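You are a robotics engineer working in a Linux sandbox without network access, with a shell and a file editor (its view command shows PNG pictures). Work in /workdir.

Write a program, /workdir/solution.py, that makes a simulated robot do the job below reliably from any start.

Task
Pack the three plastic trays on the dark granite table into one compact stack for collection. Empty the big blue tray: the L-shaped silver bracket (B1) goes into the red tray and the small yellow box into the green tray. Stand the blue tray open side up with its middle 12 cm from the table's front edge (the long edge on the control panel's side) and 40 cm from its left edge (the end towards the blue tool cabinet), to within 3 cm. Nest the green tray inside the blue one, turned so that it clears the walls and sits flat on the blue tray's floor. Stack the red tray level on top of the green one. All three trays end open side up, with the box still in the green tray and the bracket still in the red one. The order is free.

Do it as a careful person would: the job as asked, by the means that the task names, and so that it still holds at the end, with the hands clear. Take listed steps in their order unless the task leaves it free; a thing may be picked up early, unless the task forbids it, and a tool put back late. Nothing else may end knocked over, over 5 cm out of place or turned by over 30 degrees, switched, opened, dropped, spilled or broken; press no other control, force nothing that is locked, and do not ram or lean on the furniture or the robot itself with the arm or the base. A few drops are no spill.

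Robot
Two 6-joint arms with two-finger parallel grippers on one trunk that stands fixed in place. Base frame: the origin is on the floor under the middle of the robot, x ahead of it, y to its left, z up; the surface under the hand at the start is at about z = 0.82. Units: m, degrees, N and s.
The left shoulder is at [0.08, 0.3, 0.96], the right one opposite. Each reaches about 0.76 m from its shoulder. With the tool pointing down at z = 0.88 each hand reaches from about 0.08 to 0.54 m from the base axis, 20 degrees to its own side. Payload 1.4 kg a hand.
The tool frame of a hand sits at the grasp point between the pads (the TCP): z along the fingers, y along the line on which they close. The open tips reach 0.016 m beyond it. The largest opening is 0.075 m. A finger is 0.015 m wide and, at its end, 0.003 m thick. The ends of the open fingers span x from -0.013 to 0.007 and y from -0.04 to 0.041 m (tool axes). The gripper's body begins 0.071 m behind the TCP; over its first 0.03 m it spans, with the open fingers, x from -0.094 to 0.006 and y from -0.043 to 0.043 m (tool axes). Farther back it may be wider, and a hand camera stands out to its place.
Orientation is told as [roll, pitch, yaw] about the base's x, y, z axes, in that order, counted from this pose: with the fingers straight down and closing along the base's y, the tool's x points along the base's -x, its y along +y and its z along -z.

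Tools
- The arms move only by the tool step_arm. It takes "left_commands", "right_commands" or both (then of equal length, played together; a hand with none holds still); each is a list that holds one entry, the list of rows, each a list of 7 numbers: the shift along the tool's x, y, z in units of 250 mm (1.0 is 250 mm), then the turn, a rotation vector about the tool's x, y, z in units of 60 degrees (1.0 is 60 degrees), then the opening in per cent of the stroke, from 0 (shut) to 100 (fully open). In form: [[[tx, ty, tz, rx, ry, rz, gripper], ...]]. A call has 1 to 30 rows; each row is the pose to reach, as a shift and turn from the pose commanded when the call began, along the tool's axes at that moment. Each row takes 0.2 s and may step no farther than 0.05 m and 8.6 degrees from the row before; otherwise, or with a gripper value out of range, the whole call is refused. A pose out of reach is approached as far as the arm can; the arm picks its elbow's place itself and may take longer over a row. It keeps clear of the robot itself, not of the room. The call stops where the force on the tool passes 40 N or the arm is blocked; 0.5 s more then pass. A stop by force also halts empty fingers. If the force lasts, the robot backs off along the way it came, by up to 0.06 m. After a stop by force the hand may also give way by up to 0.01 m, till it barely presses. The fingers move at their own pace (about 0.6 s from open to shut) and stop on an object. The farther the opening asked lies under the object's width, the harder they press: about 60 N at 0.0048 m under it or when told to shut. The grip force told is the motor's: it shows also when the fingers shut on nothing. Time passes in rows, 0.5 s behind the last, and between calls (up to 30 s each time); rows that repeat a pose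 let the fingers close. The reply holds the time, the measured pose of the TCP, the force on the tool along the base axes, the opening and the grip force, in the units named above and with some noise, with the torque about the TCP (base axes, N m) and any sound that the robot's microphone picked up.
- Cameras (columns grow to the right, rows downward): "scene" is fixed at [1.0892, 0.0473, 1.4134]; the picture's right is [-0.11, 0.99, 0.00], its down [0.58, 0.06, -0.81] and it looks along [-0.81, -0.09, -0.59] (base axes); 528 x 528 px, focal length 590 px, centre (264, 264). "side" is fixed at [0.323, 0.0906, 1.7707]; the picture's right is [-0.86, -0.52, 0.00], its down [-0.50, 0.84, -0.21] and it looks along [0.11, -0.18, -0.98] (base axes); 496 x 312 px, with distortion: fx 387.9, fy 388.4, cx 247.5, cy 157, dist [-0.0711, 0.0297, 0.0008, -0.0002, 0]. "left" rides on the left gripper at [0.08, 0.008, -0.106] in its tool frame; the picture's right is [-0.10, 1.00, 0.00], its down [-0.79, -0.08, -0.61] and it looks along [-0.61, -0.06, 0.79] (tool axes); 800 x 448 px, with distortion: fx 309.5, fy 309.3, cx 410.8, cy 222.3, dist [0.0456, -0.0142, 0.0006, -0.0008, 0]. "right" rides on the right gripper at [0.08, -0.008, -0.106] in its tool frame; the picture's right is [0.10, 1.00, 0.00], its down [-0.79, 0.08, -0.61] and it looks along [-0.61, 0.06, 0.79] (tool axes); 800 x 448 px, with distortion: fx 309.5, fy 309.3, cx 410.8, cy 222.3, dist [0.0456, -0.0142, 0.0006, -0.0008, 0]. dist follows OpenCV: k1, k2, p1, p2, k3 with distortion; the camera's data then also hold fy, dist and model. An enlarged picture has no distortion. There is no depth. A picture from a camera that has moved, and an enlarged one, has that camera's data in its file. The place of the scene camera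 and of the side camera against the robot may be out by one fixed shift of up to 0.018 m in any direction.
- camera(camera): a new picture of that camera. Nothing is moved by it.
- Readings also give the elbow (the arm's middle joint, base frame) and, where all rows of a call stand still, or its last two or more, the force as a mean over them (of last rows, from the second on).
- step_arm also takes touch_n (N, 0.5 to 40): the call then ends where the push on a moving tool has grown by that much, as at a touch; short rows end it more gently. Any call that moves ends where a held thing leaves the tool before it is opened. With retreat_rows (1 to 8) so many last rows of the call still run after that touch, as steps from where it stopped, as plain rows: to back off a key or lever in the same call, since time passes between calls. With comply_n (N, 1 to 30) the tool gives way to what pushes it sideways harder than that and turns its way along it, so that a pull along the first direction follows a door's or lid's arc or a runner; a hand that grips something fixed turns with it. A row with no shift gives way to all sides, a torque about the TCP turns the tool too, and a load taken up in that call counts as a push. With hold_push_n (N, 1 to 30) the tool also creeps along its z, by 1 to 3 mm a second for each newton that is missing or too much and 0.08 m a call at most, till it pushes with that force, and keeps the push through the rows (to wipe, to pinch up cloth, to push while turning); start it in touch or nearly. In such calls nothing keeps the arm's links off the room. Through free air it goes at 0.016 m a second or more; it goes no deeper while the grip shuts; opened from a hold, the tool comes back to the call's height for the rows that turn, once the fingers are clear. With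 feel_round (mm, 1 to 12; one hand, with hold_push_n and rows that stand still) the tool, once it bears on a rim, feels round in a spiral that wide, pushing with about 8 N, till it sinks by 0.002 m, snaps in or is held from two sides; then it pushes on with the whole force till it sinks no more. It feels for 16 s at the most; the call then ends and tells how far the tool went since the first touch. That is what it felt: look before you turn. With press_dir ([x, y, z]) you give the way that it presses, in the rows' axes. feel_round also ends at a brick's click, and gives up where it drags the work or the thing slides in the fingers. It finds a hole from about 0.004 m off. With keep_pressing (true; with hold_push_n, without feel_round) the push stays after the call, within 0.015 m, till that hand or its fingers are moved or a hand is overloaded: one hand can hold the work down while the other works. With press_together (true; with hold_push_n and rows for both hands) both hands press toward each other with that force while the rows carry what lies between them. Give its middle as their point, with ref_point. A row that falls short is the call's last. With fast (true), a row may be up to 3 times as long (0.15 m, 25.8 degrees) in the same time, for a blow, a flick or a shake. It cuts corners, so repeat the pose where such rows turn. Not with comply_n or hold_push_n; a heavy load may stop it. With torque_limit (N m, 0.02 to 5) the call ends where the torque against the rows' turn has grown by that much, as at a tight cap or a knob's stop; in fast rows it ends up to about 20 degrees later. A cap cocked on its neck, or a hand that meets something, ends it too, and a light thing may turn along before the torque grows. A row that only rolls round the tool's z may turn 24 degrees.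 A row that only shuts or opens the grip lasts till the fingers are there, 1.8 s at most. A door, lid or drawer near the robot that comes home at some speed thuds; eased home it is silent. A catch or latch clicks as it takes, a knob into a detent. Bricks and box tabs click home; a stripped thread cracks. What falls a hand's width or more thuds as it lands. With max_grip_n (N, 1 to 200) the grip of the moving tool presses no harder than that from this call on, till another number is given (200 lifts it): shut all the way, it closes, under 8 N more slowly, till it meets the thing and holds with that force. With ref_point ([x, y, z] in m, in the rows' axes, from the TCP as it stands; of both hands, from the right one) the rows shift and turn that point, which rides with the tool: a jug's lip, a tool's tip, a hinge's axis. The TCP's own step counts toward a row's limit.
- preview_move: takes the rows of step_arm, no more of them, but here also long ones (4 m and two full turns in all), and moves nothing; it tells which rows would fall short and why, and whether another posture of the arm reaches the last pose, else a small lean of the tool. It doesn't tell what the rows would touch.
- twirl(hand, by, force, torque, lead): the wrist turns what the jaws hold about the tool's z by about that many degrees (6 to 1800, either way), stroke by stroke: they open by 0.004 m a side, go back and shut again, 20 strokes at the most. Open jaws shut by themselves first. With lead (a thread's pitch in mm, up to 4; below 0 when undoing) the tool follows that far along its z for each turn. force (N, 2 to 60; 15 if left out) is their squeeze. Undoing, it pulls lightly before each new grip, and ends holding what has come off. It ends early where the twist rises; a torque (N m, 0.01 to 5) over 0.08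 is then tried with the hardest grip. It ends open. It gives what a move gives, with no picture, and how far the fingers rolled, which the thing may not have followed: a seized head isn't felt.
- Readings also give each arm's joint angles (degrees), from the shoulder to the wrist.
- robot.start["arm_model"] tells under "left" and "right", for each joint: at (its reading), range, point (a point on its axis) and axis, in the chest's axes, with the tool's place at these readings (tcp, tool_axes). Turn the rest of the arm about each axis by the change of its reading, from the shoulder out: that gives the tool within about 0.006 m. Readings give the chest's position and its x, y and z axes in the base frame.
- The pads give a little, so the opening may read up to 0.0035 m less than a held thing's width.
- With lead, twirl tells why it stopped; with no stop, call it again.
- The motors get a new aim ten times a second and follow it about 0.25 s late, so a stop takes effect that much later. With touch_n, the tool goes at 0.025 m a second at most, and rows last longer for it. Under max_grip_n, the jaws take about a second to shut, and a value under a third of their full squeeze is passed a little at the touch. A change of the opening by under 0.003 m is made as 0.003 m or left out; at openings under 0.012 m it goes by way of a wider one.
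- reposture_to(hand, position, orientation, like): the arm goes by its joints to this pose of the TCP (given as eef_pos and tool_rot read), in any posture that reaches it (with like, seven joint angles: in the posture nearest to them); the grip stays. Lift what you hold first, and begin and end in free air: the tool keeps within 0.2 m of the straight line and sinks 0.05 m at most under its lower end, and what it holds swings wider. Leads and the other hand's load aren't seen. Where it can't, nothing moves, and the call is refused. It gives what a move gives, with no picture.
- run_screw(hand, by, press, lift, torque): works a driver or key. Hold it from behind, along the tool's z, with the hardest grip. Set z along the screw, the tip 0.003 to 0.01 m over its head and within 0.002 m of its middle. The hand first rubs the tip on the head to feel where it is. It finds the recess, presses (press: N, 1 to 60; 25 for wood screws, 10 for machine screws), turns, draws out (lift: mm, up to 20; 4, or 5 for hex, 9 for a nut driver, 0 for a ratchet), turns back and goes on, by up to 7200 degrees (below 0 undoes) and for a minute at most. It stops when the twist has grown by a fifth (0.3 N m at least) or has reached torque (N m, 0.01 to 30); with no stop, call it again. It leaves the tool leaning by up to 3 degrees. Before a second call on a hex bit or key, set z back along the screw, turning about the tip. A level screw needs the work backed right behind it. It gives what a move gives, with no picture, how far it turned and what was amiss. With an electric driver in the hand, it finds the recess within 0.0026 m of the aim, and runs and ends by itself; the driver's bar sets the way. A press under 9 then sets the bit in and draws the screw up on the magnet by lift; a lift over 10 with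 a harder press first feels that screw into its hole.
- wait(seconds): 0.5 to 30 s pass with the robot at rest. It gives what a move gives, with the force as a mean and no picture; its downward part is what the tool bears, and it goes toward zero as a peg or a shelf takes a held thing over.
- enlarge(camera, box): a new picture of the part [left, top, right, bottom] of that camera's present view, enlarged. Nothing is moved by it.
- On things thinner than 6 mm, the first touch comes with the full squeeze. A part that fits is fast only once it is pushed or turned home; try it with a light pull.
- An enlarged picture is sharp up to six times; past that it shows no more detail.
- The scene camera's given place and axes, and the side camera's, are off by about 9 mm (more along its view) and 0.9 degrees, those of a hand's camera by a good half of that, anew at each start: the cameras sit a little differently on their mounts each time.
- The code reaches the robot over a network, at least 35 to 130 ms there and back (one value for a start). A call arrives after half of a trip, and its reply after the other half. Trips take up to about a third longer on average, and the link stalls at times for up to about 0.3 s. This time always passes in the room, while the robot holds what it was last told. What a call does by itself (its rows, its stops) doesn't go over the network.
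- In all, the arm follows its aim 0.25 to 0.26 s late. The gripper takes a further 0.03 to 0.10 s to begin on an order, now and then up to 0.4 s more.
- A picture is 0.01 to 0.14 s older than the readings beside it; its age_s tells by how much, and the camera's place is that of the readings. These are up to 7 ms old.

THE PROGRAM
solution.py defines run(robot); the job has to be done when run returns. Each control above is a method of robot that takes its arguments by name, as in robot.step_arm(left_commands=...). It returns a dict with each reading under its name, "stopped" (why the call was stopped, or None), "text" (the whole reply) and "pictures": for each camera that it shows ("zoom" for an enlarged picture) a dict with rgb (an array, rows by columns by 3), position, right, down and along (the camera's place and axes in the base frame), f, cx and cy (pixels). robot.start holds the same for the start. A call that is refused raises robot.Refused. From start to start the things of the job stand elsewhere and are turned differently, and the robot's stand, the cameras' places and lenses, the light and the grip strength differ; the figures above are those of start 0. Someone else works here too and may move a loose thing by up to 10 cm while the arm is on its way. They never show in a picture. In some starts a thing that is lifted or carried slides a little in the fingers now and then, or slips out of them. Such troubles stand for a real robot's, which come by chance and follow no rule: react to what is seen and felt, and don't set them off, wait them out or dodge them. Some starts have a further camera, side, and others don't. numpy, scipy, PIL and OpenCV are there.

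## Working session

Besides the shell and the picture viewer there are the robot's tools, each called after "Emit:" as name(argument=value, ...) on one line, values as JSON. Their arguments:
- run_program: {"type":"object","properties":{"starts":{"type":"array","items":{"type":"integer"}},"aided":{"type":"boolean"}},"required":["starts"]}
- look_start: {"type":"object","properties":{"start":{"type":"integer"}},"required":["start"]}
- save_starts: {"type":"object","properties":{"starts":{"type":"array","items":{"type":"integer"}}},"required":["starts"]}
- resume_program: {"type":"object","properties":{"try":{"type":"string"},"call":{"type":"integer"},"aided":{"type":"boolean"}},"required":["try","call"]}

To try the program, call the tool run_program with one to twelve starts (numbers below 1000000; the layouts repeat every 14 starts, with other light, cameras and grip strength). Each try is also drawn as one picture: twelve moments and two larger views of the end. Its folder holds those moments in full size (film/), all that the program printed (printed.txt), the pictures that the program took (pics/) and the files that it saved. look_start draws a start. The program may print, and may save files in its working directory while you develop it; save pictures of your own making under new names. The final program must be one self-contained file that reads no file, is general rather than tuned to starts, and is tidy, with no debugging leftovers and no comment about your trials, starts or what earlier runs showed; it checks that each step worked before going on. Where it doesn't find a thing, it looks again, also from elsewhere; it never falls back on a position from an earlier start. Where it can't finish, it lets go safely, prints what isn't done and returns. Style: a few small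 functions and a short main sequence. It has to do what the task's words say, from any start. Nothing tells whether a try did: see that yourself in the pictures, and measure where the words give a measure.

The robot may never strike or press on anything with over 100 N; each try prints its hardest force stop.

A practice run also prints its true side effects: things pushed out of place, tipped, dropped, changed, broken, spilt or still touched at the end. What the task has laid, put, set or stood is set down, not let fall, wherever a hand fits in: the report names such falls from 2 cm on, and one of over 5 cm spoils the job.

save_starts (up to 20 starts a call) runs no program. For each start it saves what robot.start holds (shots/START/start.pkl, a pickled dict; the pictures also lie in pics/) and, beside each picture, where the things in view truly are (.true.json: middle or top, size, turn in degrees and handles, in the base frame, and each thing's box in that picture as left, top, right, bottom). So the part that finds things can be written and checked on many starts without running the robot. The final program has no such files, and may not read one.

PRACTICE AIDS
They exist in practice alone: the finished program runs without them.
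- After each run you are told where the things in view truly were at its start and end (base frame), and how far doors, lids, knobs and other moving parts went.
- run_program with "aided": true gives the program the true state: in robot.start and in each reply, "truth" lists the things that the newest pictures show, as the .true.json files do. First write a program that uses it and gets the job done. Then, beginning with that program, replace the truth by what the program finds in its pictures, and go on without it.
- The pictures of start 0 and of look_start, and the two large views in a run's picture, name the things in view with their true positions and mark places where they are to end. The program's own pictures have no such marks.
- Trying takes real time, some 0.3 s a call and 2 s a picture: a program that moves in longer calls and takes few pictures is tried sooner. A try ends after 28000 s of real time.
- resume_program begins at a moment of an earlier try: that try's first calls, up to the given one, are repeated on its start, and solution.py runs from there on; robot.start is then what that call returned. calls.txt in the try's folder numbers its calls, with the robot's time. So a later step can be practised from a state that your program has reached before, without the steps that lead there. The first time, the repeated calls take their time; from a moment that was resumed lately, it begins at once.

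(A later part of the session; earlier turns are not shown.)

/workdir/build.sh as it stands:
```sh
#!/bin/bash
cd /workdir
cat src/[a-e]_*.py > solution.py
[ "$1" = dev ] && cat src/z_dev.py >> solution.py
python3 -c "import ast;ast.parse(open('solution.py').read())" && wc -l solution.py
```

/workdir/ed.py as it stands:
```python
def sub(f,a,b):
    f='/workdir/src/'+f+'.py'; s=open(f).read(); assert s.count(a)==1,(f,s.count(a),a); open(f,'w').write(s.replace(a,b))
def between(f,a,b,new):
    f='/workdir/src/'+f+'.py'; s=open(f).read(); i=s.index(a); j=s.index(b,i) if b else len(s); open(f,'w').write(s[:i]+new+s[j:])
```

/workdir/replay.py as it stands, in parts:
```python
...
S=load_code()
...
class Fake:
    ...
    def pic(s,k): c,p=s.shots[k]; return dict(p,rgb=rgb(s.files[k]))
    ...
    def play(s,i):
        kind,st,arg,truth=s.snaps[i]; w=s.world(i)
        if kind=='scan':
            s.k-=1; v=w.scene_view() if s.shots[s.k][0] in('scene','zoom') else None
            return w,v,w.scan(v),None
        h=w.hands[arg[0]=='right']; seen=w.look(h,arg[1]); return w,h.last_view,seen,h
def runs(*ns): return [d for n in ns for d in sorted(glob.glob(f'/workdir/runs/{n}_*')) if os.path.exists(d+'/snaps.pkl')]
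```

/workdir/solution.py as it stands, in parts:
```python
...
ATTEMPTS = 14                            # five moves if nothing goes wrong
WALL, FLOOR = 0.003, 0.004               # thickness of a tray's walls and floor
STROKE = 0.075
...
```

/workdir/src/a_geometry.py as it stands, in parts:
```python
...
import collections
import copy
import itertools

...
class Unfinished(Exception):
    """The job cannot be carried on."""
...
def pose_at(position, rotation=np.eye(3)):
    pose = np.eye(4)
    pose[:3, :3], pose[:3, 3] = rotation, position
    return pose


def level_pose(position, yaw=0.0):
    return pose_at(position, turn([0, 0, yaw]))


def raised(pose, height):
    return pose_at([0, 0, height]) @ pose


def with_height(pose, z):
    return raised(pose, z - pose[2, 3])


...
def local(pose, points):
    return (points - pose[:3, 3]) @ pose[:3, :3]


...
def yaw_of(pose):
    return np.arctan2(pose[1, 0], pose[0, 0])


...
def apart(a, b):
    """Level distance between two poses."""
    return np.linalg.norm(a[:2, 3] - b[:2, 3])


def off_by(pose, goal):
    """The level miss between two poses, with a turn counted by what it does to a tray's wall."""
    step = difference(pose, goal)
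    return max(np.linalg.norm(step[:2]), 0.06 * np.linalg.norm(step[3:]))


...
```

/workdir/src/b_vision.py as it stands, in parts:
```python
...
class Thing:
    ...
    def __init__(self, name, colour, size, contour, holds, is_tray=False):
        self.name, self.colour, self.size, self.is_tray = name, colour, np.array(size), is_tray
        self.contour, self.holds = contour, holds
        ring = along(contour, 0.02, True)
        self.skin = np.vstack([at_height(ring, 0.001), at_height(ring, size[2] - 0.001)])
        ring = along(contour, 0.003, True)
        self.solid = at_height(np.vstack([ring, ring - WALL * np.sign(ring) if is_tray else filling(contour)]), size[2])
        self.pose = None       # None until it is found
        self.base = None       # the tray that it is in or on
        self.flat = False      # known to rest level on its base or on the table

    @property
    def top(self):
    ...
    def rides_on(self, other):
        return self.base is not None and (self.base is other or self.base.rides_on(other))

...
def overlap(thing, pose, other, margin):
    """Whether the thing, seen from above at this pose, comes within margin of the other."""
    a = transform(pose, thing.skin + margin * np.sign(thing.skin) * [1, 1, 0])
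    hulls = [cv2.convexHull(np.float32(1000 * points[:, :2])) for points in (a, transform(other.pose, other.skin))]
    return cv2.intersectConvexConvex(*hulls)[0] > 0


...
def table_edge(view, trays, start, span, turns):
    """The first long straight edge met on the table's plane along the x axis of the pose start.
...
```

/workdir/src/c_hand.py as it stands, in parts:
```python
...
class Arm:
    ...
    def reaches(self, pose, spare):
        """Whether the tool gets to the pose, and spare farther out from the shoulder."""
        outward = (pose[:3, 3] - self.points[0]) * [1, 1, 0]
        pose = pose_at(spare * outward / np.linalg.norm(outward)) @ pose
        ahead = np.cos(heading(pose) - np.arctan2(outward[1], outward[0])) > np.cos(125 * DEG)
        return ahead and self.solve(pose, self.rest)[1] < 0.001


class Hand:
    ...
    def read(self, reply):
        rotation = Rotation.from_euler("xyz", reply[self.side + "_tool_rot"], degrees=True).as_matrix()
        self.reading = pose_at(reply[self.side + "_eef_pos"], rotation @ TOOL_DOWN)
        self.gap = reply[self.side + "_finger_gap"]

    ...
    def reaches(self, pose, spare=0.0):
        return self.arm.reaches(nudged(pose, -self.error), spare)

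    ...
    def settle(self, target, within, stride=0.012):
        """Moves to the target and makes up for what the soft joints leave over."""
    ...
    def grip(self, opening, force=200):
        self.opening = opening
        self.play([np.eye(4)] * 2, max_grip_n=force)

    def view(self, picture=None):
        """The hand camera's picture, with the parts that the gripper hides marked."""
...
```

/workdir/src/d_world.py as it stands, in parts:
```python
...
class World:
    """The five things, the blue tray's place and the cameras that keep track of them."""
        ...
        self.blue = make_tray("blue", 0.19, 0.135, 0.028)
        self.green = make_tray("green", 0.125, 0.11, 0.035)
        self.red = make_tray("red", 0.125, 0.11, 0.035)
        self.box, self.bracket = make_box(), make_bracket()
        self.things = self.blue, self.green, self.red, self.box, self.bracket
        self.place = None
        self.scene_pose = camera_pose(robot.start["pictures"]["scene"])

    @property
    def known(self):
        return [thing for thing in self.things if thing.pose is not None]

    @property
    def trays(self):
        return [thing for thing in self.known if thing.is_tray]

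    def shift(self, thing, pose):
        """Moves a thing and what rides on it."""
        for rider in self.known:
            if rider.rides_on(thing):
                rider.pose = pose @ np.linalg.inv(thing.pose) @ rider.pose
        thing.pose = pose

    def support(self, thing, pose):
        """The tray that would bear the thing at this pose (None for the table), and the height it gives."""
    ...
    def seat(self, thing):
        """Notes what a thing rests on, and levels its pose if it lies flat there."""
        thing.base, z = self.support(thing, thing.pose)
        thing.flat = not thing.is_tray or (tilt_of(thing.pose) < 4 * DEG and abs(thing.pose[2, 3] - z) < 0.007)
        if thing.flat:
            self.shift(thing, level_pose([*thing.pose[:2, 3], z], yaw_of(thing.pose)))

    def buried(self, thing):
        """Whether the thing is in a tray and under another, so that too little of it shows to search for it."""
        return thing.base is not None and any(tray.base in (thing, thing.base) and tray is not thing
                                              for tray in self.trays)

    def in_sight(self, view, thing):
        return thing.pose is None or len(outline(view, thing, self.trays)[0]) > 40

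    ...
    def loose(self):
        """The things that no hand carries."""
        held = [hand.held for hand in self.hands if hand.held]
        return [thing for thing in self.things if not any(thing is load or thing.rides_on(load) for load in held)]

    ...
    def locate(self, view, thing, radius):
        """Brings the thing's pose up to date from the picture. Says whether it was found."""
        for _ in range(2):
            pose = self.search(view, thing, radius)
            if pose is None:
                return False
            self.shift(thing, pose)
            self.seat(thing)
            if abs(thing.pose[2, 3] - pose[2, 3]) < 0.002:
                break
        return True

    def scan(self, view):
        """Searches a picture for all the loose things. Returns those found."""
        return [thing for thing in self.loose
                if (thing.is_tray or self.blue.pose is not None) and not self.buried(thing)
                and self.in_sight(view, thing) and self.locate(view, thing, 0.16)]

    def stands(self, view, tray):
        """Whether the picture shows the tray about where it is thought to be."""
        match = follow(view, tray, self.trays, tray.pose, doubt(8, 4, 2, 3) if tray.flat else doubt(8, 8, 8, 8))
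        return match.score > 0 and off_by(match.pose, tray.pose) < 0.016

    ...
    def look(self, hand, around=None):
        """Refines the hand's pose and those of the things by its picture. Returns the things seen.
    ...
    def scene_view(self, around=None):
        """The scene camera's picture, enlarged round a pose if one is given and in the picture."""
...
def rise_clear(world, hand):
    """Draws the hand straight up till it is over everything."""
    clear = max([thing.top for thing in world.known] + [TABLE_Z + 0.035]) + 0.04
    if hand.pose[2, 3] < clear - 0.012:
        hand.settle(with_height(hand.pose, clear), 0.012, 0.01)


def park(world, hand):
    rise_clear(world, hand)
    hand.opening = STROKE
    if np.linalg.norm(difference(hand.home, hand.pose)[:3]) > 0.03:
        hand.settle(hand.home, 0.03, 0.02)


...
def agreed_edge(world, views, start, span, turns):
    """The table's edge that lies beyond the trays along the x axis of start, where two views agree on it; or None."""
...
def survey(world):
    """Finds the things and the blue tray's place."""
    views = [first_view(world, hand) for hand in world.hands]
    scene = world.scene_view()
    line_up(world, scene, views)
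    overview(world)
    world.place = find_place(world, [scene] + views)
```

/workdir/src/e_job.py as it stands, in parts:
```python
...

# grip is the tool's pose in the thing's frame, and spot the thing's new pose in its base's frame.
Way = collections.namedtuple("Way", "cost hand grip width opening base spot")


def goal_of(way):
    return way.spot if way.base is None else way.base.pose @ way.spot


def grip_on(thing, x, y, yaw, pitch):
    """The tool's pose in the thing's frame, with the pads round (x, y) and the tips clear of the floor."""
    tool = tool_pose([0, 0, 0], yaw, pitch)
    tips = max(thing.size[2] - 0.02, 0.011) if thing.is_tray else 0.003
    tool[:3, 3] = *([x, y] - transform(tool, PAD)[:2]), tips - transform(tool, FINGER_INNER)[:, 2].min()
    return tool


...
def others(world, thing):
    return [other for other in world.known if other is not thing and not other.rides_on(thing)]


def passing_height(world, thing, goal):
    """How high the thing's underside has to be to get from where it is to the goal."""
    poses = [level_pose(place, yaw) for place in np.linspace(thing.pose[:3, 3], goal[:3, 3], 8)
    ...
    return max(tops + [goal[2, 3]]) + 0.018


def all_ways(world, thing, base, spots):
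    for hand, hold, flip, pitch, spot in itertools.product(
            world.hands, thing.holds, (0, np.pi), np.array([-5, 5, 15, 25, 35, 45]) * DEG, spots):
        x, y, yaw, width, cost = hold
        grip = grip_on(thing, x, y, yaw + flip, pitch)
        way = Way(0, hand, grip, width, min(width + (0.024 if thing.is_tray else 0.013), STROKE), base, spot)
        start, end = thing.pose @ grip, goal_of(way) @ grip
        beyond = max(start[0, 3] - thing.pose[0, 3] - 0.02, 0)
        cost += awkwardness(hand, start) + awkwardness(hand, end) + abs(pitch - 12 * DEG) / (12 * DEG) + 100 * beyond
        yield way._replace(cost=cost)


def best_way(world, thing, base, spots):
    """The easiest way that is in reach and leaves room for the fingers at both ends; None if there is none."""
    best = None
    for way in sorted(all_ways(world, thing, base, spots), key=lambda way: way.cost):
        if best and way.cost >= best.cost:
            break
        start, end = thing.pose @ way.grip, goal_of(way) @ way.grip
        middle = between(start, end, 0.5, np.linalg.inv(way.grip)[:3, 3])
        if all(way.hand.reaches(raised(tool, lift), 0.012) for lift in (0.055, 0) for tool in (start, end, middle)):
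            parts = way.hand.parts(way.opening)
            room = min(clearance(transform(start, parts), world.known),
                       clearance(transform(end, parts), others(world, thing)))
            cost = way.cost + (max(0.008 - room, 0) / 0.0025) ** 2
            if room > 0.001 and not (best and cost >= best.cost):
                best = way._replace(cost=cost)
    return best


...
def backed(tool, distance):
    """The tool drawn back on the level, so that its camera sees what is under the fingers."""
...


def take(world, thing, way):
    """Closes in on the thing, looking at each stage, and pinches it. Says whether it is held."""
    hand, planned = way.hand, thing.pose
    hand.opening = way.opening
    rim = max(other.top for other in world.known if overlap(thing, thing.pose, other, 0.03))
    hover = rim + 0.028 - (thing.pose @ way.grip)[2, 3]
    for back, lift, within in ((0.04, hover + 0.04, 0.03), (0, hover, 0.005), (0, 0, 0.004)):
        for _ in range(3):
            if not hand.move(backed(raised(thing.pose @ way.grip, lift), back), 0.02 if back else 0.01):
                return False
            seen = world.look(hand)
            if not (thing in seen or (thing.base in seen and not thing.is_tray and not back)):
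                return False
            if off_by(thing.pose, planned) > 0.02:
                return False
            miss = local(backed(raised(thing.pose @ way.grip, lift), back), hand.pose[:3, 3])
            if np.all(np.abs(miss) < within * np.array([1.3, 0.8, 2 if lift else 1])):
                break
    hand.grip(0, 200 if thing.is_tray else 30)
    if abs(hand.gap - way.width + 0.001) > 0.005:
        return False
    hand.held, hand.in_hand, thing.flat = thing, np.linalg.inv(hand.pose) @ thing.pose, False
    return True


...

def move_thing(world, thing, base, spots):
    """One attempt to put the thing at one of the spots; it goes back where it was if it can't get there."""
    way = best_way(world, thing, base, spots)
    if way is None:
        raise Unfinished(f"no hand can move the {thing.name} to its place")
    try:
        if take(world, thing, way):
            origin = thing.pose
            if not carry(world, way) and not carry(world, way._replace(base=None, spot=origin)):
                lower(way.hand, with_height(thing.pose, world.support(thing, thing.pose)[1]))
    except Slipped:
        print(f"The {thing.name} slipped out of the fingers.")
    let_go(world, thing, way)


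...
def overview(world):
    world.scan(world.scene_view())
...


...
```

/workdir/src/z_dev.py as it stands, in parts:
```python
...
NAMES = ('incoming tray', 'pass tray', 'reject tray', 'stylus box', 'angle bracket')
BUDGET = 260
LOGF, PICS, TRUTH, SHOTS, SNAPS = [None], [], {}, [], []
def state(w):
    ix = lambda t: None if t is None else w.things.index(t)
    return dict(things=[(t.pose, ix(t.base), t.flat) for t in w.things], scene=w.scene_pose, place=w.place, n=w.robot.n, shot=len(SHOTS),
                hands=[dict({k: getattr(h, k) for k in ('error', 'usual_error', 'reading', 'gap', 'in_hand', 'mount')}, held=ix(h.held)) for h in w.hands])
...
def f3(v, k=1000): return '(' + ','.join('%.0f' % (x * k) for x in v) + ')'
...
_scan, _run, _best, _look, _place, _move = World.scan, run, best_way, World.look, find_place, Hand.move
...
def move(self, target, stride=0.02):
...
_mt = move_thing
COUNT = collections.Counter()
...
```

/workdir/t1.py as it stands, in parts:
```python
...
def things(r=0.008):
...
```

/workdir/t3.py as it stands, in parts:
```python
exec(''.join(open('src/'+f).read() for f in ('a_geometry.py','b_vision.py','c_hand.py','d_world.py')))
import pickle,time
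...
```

```bash
cd /workdir; python3 - <<'E'
from ed import *
sub('b_vision','''        self.flat = False      # known to rest level on its base or on the table
''','''        self.flat = False      # known to rest level on its base or on the table
        self.lost = True       # not seen where it should be
''')
sub('d_world','''    def shift(self, thing, pose):''','''    @property
    def missing(self):
        return [thing for thing in self.things if thing.lost]

    def shift(self, thing, pose):''')
between('d_world','''    def scan(self, view):''','''    def stands''','''    def scan(self, view, things=None):
        """Searches a picture for the things, by default all that are loose. Returns those found."""
        return [thing for thing in things or self.loose
                if (thing.is_tray or self.blue.pose is not None) and not self.buried(thing)
                and self.in_sight(view, thing) and self.locate(view, thing, 0.16)]

''')
sub('d_world','''            self.shift(thing, pose)
            self.seat(thing)
            if abs''','''            self.shift(thing, pose)
            self.seat(thing)
            thing.lost = False
            if abs''')
between('e_job','# grip is the tool','def grip_on','''# grip is the tool's pose in the thing's frame, and spot the thing's new pose in its base's frame.
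Way = collections.namedtuple("Way", "cost thing hand grip width opening base spot")


def goal_of(base, spot):
    return spot if base is None else base.pose @ spot


''')
s=open('/workdir/src/e_job.py').read()
s=s.replace('''Way = collections.namedtuple("Way", "cost thing hand grip width opening base spot")


def goal_of(base, spot):
    return spot if base is None else base.pose @ spot
''','''Way = collections.namedtuple("Way", "cost thing hand grip width opening base spot")
Step = collections.namedtuple("Step", "thing base spots")


def goal_of(way):
    return way.spot if way.base is None else way.base.pose @ way.spot
''')
s=s.replace('Way(0, hand, grip, width, min(width + (0.024 if thing.is_tray else 0.013), STROKE), base, spot)','Way(0, thing, hand, grip, width, min(width + (0.024 if thing.is_tray else 0.013), STROKE), base, spot)')
open('/workdir/src/e_job.py','w').write(s)
between('e_job','def take(world',None,'''def grips(way):
    """Whether the shut fingers stand as far apart as the thing is thick."""
    return 0.4 * way.width < way.hand.gap < way.width + 0.007


def take(world, way):
    """Closes in on the thing, looking at each stage, and pinches it. Says whether it is held."""
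    hand, thing, planned = way.hand, way.thing, way.thing.pose
    hand.opening = way.opening
    rim = max(other.top for other in world.known if overlap(thing, thing.pose, other, 0.03))
    hover = rim + 0.028 - (thing.pose @ way.grip)[2, 3]
    for back, lift, within in ((0.04, hover + 0.04, 0.03), (0, hover, 0.005), (0, 0, 0.004)):
        for _ in range(3):
            if not hand.move(backed(raised(thing.pose @ way.grip, lift), back), 0.02 if back else 0.01):
                return False
            seen = world.look(hand)
            if not (thing in seen or (thing.base in seen and not thing.is_tray and not back)):
                return False
            if off_by(thing.pose, planned) > 0.02:
                return False
            miss = local(backed(raised(thing.pose @ way.grip, lift), back), hand.pose[:3, 3])
            if np.all(np.abs(miss) < within * np.array([1.3, 0.8, 2 if lift else 1])):
                break
    hand.grip(0, 200 if thing.is_tray else 30)
    if grips(way):
        hand.held, hand.in_hand, thing.flat = thing, np.linalg.inv(hand.pose) @ thing.pose, False
    return hand.held is thing


def check(world, way):
    """Looks at how the thing sits in the fingers now, and at whether its base is still where it was."""
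    hand, thing = way.hand, way.thing
    world.shift(thing, hand.pose @ hand.in_hand)
    if not grips(way):
        raise Slipped
    arrived = way.base is not None and apart(thing.pose, way.base.pose) < 0.05
    seen = world.look(hand, thing.pose if arrived and thing.is_tray else None)
    if arrived and way.base not in seen:
        world.scan(world.scene_view(), [way.base])


def lower(hand, goal):
    """Lets the held thing down till it bears lightly on the goal."""
    tool = goal @ np.linalg.inv(hand.in_hand)
    if hand.move(raised(tool, -0.005), 0.007) and hand.pose[2, 3] > tool[2, 3] + 0.003:
        hand.move(raised(tool, -0.004), 0.007)


def carry(world, way):
    """Lifts the held thing just clear, brings it over its goal in stages and sets it down. Says whether it is there."""
    hand, thing = way.hand, way.thing
    within = 0.004 if thing.is_tray and way.base else 0.008
    for _ in range(14):
        height, lowered = passing_height(world, thing, goal_of(way)), False
        tool = with_height(goal_of(way), height) @ np.linalg.inv(hand.in_hand)
        if not hand.reaches(tool):
            return False
        if thing.pose[2, 3] < height - 0.007:
            hand.settle(raised(hand.pose, height - thing.pose[2, 3]), 0.005)
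        elif off_by(thing.pose, goal_of(way)) > within:
            stages = apart(thing.pose, goal_of(way)) // 0.16 + 1
            hand.move(between(hand.pose, tool, 1 / stages, hand.in_hand[:3, 3]), 0.015)
        else:
            lower(hand, goal_of(way))
            lowered = True
        check(world, way)
        miss = off_by(thing.pose, goal_of(way))
        if lowered and miss < within + 0.003 and thing.pose[2, 3] < goal_of(way)[2, 3] + 0.006:
            return True
    return False


def set_down(world, hand):
    """Lowers the held thing on to whatever is under it."""
    pose = hand.pose @ hand.in_hand
    lower(hand, level_pose([*pose[:2, 3], world.support(hand.held, pose)[1]], yaw_of(pose)))
    world.shift(hand.held, hand.pose @ hand.in_hand)


def let_go(world, way):
    """Opens the fingers, looks at how the thing lies and takes the hand away."""
    hand, thing = way.hand, way.thing
    if hand.held:
        world.seat(thing)
        hand.held, thing.flat = None, False
    if hand.opening < way.opening:
        hand.grip(way.opening)
    rise_clear(world, hand)
    hand.move(backed(raised(hand.pose, 0.03), 0.04))
    thing.lost = thing not in world.look(hand, thing.pose)
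    park(world, hand)


def move_thing(world, way):
    """One attempt to bring the thing to its goal; it goes back where it was if it can't get there."""
    try:
        if take(world, way):
            origin = way.thing.pose
            if not carry(world, way) and not carry(world, way._replace(base=None, spot=origin)):
                set_down(world, way.hand)
    except Slipped:
        print(f"The {way.thing.name} slipped out of the fingers.")
    let_go(world, way)


# ---------------------------------------------------------------- the job

def turns(z, yaws):
    return [level_pose([0, 0, z], yaw * DEG) for yaw in yaws]


def goals_of(step):
    return step.spots if step.base is None else [step.base.pose @ spot for spot in step.spots]


def is_done(step, within):
    thing = step.thing
    return thing.base is step.base and thing.flat and min(off_by(thing.pose, goal) for goal in goals_of(step)) < within


def steps_left(world):
    """The steps that are not done. Red lies crosswise, so that it bridges green's rim."""
    blue, green, red = world.things[:3]
    steps = [(Step(blue, None, [world.place @ spot for spot in turns(0, (0, 180))]), 0.017),
             (Step(world.bracket, red, turns(FLOOR, range(0, 360, 45))), np.inf),
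             (Step(world.box, green, turns(FLOOR, range(0, 360, 45))), np.inf),
             (Step(green, blue, turns(FLOOR, (0, 180))), 0.02),
             (Step(red, green, turns(green.size[2], (90, 270))), 0.008)]
    return [step for step, within in steps if not is_done(step, within)]


def aside(world, thing):
    """The step that puts a small tray on a free part of the table near the stack, or another thing in the blue tray."""
    if not thing.is_tray:
        return Step(thing, world.blue, turns(FLOOR, range(0, 360, 45)))
    spots = [world.place @ pose_at([side * distance, 0, 0]) @ spot
             for side in (1, -1) for distance in (0.19, 0.23, 0.27) for spot in turns(0, range(0, 360, 90))]
    return Step(thing, None, [spot for spot in spots if off_by(spot, thing.pose) > 0.025
                              and not any(overlap(thing, spot, other, 0.015) for other in others(world, thing))])


def plan(world, step):
    """The way to do the step, or else to clear its goal or to bring what it needs within one hand's reach."""
    thing, base = step.thing, step.base
    small = world.green, world.red
    blockers = [tray for tray in small if tray in others(world, thing) and overlap(thing, goals_of(step)[0], tray, 0.006)
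                and not (base and (base is tray or base.rides_on(tray)))]
    nearer = [base] * (base in small and base.base is None) + [thing] * (thing is not world.blue)
    for option in [aside(world, tray) for tray in blockers] or [step] + [aside(world, each) for each in nearer]:
        way = best_way(world, *option)
        if way:
            return way
    raise Unfinished(f"no hand can bring the {thing.name} to its place")


def pack(world):
    for _ in range(ATTEMPTS):
        overview(world)
        steps = steps_left(world)
        if not steps:
            return
        move_thing(world, plan(world, steps[0]))
    raise Unfinished("too many attempts")


def give_up(world, reason):
    """Tells what isn't done, sets down what is held and takes the hands away."""
    undone = [step.thing for step in steps_left(world)] if world.place is not None else world.things
    print(f"Stopped: {reason}. Not in place: {', '.join(thing.name for thing in undone)}.")
    for hand in world.hands:
        with contextlib.suppress(world.robot.Refused):
            if hand.held:
                set_down(world, hand)
                hand.grip(min(hand.gap + 0.02, STROKE))
                hand.held = None
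            park(world, hand)


def run(robot):
    world = World(robot)
    try:
        survey(world)
        pack(world)
        print("The trays are stacked, with the box in the green one and the bracket in the red one.")
    except (Unfinished, robot.Refused) as reason:
        give_up(world, reason)
''')
sub('a_geometry','import copy\n','import contextlib\nimport copy\n')
# dev hooks
sub('z_dev','''def scan(self, view):
    s = state(self); t = time.process_time(); seen = _scan(self, view);''','''def scan(self, view, things=None):
    s = state(self); t = time.process_time(); seen = _scan(self, view, things);''')
between('z_dev','def move_thing(','def best_way','''def move_thing(world, way):
    COUNT[way.thing] += 1
    if COUNT[way.thing] > 4: raise RuntimeError('repeats')
    _mt(world, way)
''')
sub('z_dev','(t.pose, ix(t.base), t.flat)','(t.pose, ix(t.base), t.flat, t.lost)')
sub('z_dev','BUDGET = 260','BUDGET = 400')
E
sed -i 's/for t,(p,b,f) in zip(w.things,st\[.things.\]): t.pose,t.base,t.flat=p,T(b),f/for t,(p,b,f,*l) in zip(w.things,st["things"]): t.pose,t.base,t.flat,t.lost=p,T(b),f,bool(l and l[0])/' replay.py
cat > t9.py <<'E'
from replay import *
DEG=S.DEG
for d in runs('009'):
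    f=Fake(d); w,v,seen,h=f.play(1); T=np.array(S.TRUTH['granite table']['centre'])
    views=[v]
    for k,hand in enumerate(w.hands):
        hand.gap=.075; hand.error=hand.usual_error; views.append(hand.view(f.pic(k)))
        hand.reading=f.snaps[0][1]['hands'][k]['reading']
    f.k=2; views.append(w.scene_view())
    middle=S.level_pose([*w.blue.pose[:2,3],.82],np.pi)
    front=S.agreed_edge(w,views,middle,(-.4,.4),8); facing=front@S.level_pose([-.12,0,0],-np.pi/2)
    left=S.agreed_edge(w,views,facing,(-.3,.1),2)
    le=[S.table_edge(x,w.trays,facing@S.pose_at([S.local(facing,w.red.pose[:3,3])[0],0,0]),(-.3,.1),np.arange(-2,2.1,.25)*DEG) for x in views]
    p=facing@S.pose_at([S.local(facing,left[:3,3])[0]-.4,0,0])
    print(d[-3:],S.f3(p[:2,3]-T[:2]-[-.49,.43]),'%.1f'%(S.yaw_of(p)/DEG),'left',[None if e is None else round(1000*(e[1,3]-T[1]-.83)) for e in le])
E
./build.sh dev; python3 t9.py
```

```text
1286 solution.py
t10 (-1,2) 90.3 left [-5, 0, None, None]
t11 (5,1) 90.0 left [-4, 1, None, -4]
t12 (2,-1) 90.0 left [-4, -3, None, -6]
t13 (1,3) 90.2 left [-3, 1, None, -1]
rt2 (2,1) 89.8 left [-4, 0, None, -4]
rt3 (2,5) 90.0 left [-1, 3, None, None]
rt4 (4,1) 90.0 left [-2, -1, None, -5]
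rt5 (2,5) 90.2 left [-1, 3, None, None]
rt6 (3,3) 89.8 left [-2, -1, None, None]
rt7 (1,6) 89.8 left [0, 3, None, None]
rt8 (3,7) 90.0 left [3, 4, None, None]
rt9 (2,-0) 90.2 left [-5, -2, None, -5]
```

```bash
cd /workdir; cat > mc.py <<'E'
from replay import *
import time
DEG=S.DEG; rng=np.random.default_rng(int(sys.argv[1])); f=Fake('runs/009_start2'); U=rng.uniform
stats=S.collections.Counter(); costs=[]; tmax=0
for k in range(int(sys.argv[2])):
    w=S.World(f); T=np.array([rng.choice([.9,.95,1.0]),rng.choice([-.38,-.43,-.48]),.82])
    w.place=S.level_pose(T+[-.49,.43,0],np.pi/2)
    while True:
        w.blue.pose=S.level_pose(T+[U(-.44,-.34),U(.38,.49),0],U(-100,-80)*DEG)
        w.red.pose=S.level_pose(T+[U(-.53,-.39),U(.6,.74),0],U(0,360)*DEG)
        w.green.pose=S.level_pose(T+[U(-.52,-.41),U(.12,.28),0],U(0,360)*DEG)
        if not any(S.overlap(t,t.pose,w.blue,.008) for t in (w.red,w.green)) and max(t.pose[0,3] for t in w.trays)<.62: break
    w.box.pose=w.blue.pose@S.level_pose([.062,.03,.004],90*DEG); w.bracket.pose=w.blue.pose@S.level_pose([-.035,.027,.004],0)
    for t in w.things: w.seat(t); t.lost=False
    desc=' '.join('%s%s%.0f'%(t.name[0],S.f3(t.pose[:2,3]),S.yaw_of(t.pose)/DEG) for t in w.trays)+' P'+S.f3(w.place[:2,3]); seq=[]
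    try:
        for _ in range(12):
            st=S.steps_left(w)
            if not st: break
            t=time.time(); way=S.plan(w,st[0]); tmax=max(tmax,time.time()-t); seq.append('%s>%s%s%.0f'%(way.thing.name[:3],way.base.name[0] if way.base else 'T',way.hand.side[0].upper(),way.cost)); costs.append(way.cost)
            w.shift(way.thing,S.goal_of(way)); w.seat(way.thing)
        else: raise S.Unfinished('loop')
        stats[len(seq)]+=1
        if len(seq)>6 or max(costs[-len(seq):])>21: print(desc,seq)
    except S.Unfinished as e: stats['fail']+=1; print('FAIL',desc,seq,e)
print(stats,np.percentile(costs,[50,90,99,100]),tmax)
E
(python3 mc.py 1 120 > mc1.txt &  python3 mc.py 2 120 > mc2.txt; wait); cat mc1.txt mc2.txt | cut -c1-220
```

```text
Counter({5: 107, 6: 13}) [10.79576841 13.41028029 16.20780776 16.8061558 ] 0.7251846790313721
Counter({5: 110, 6: 10}) [10.93072363 13.69405528 16.28319967 19.30635719] 0.9750213623046875
```

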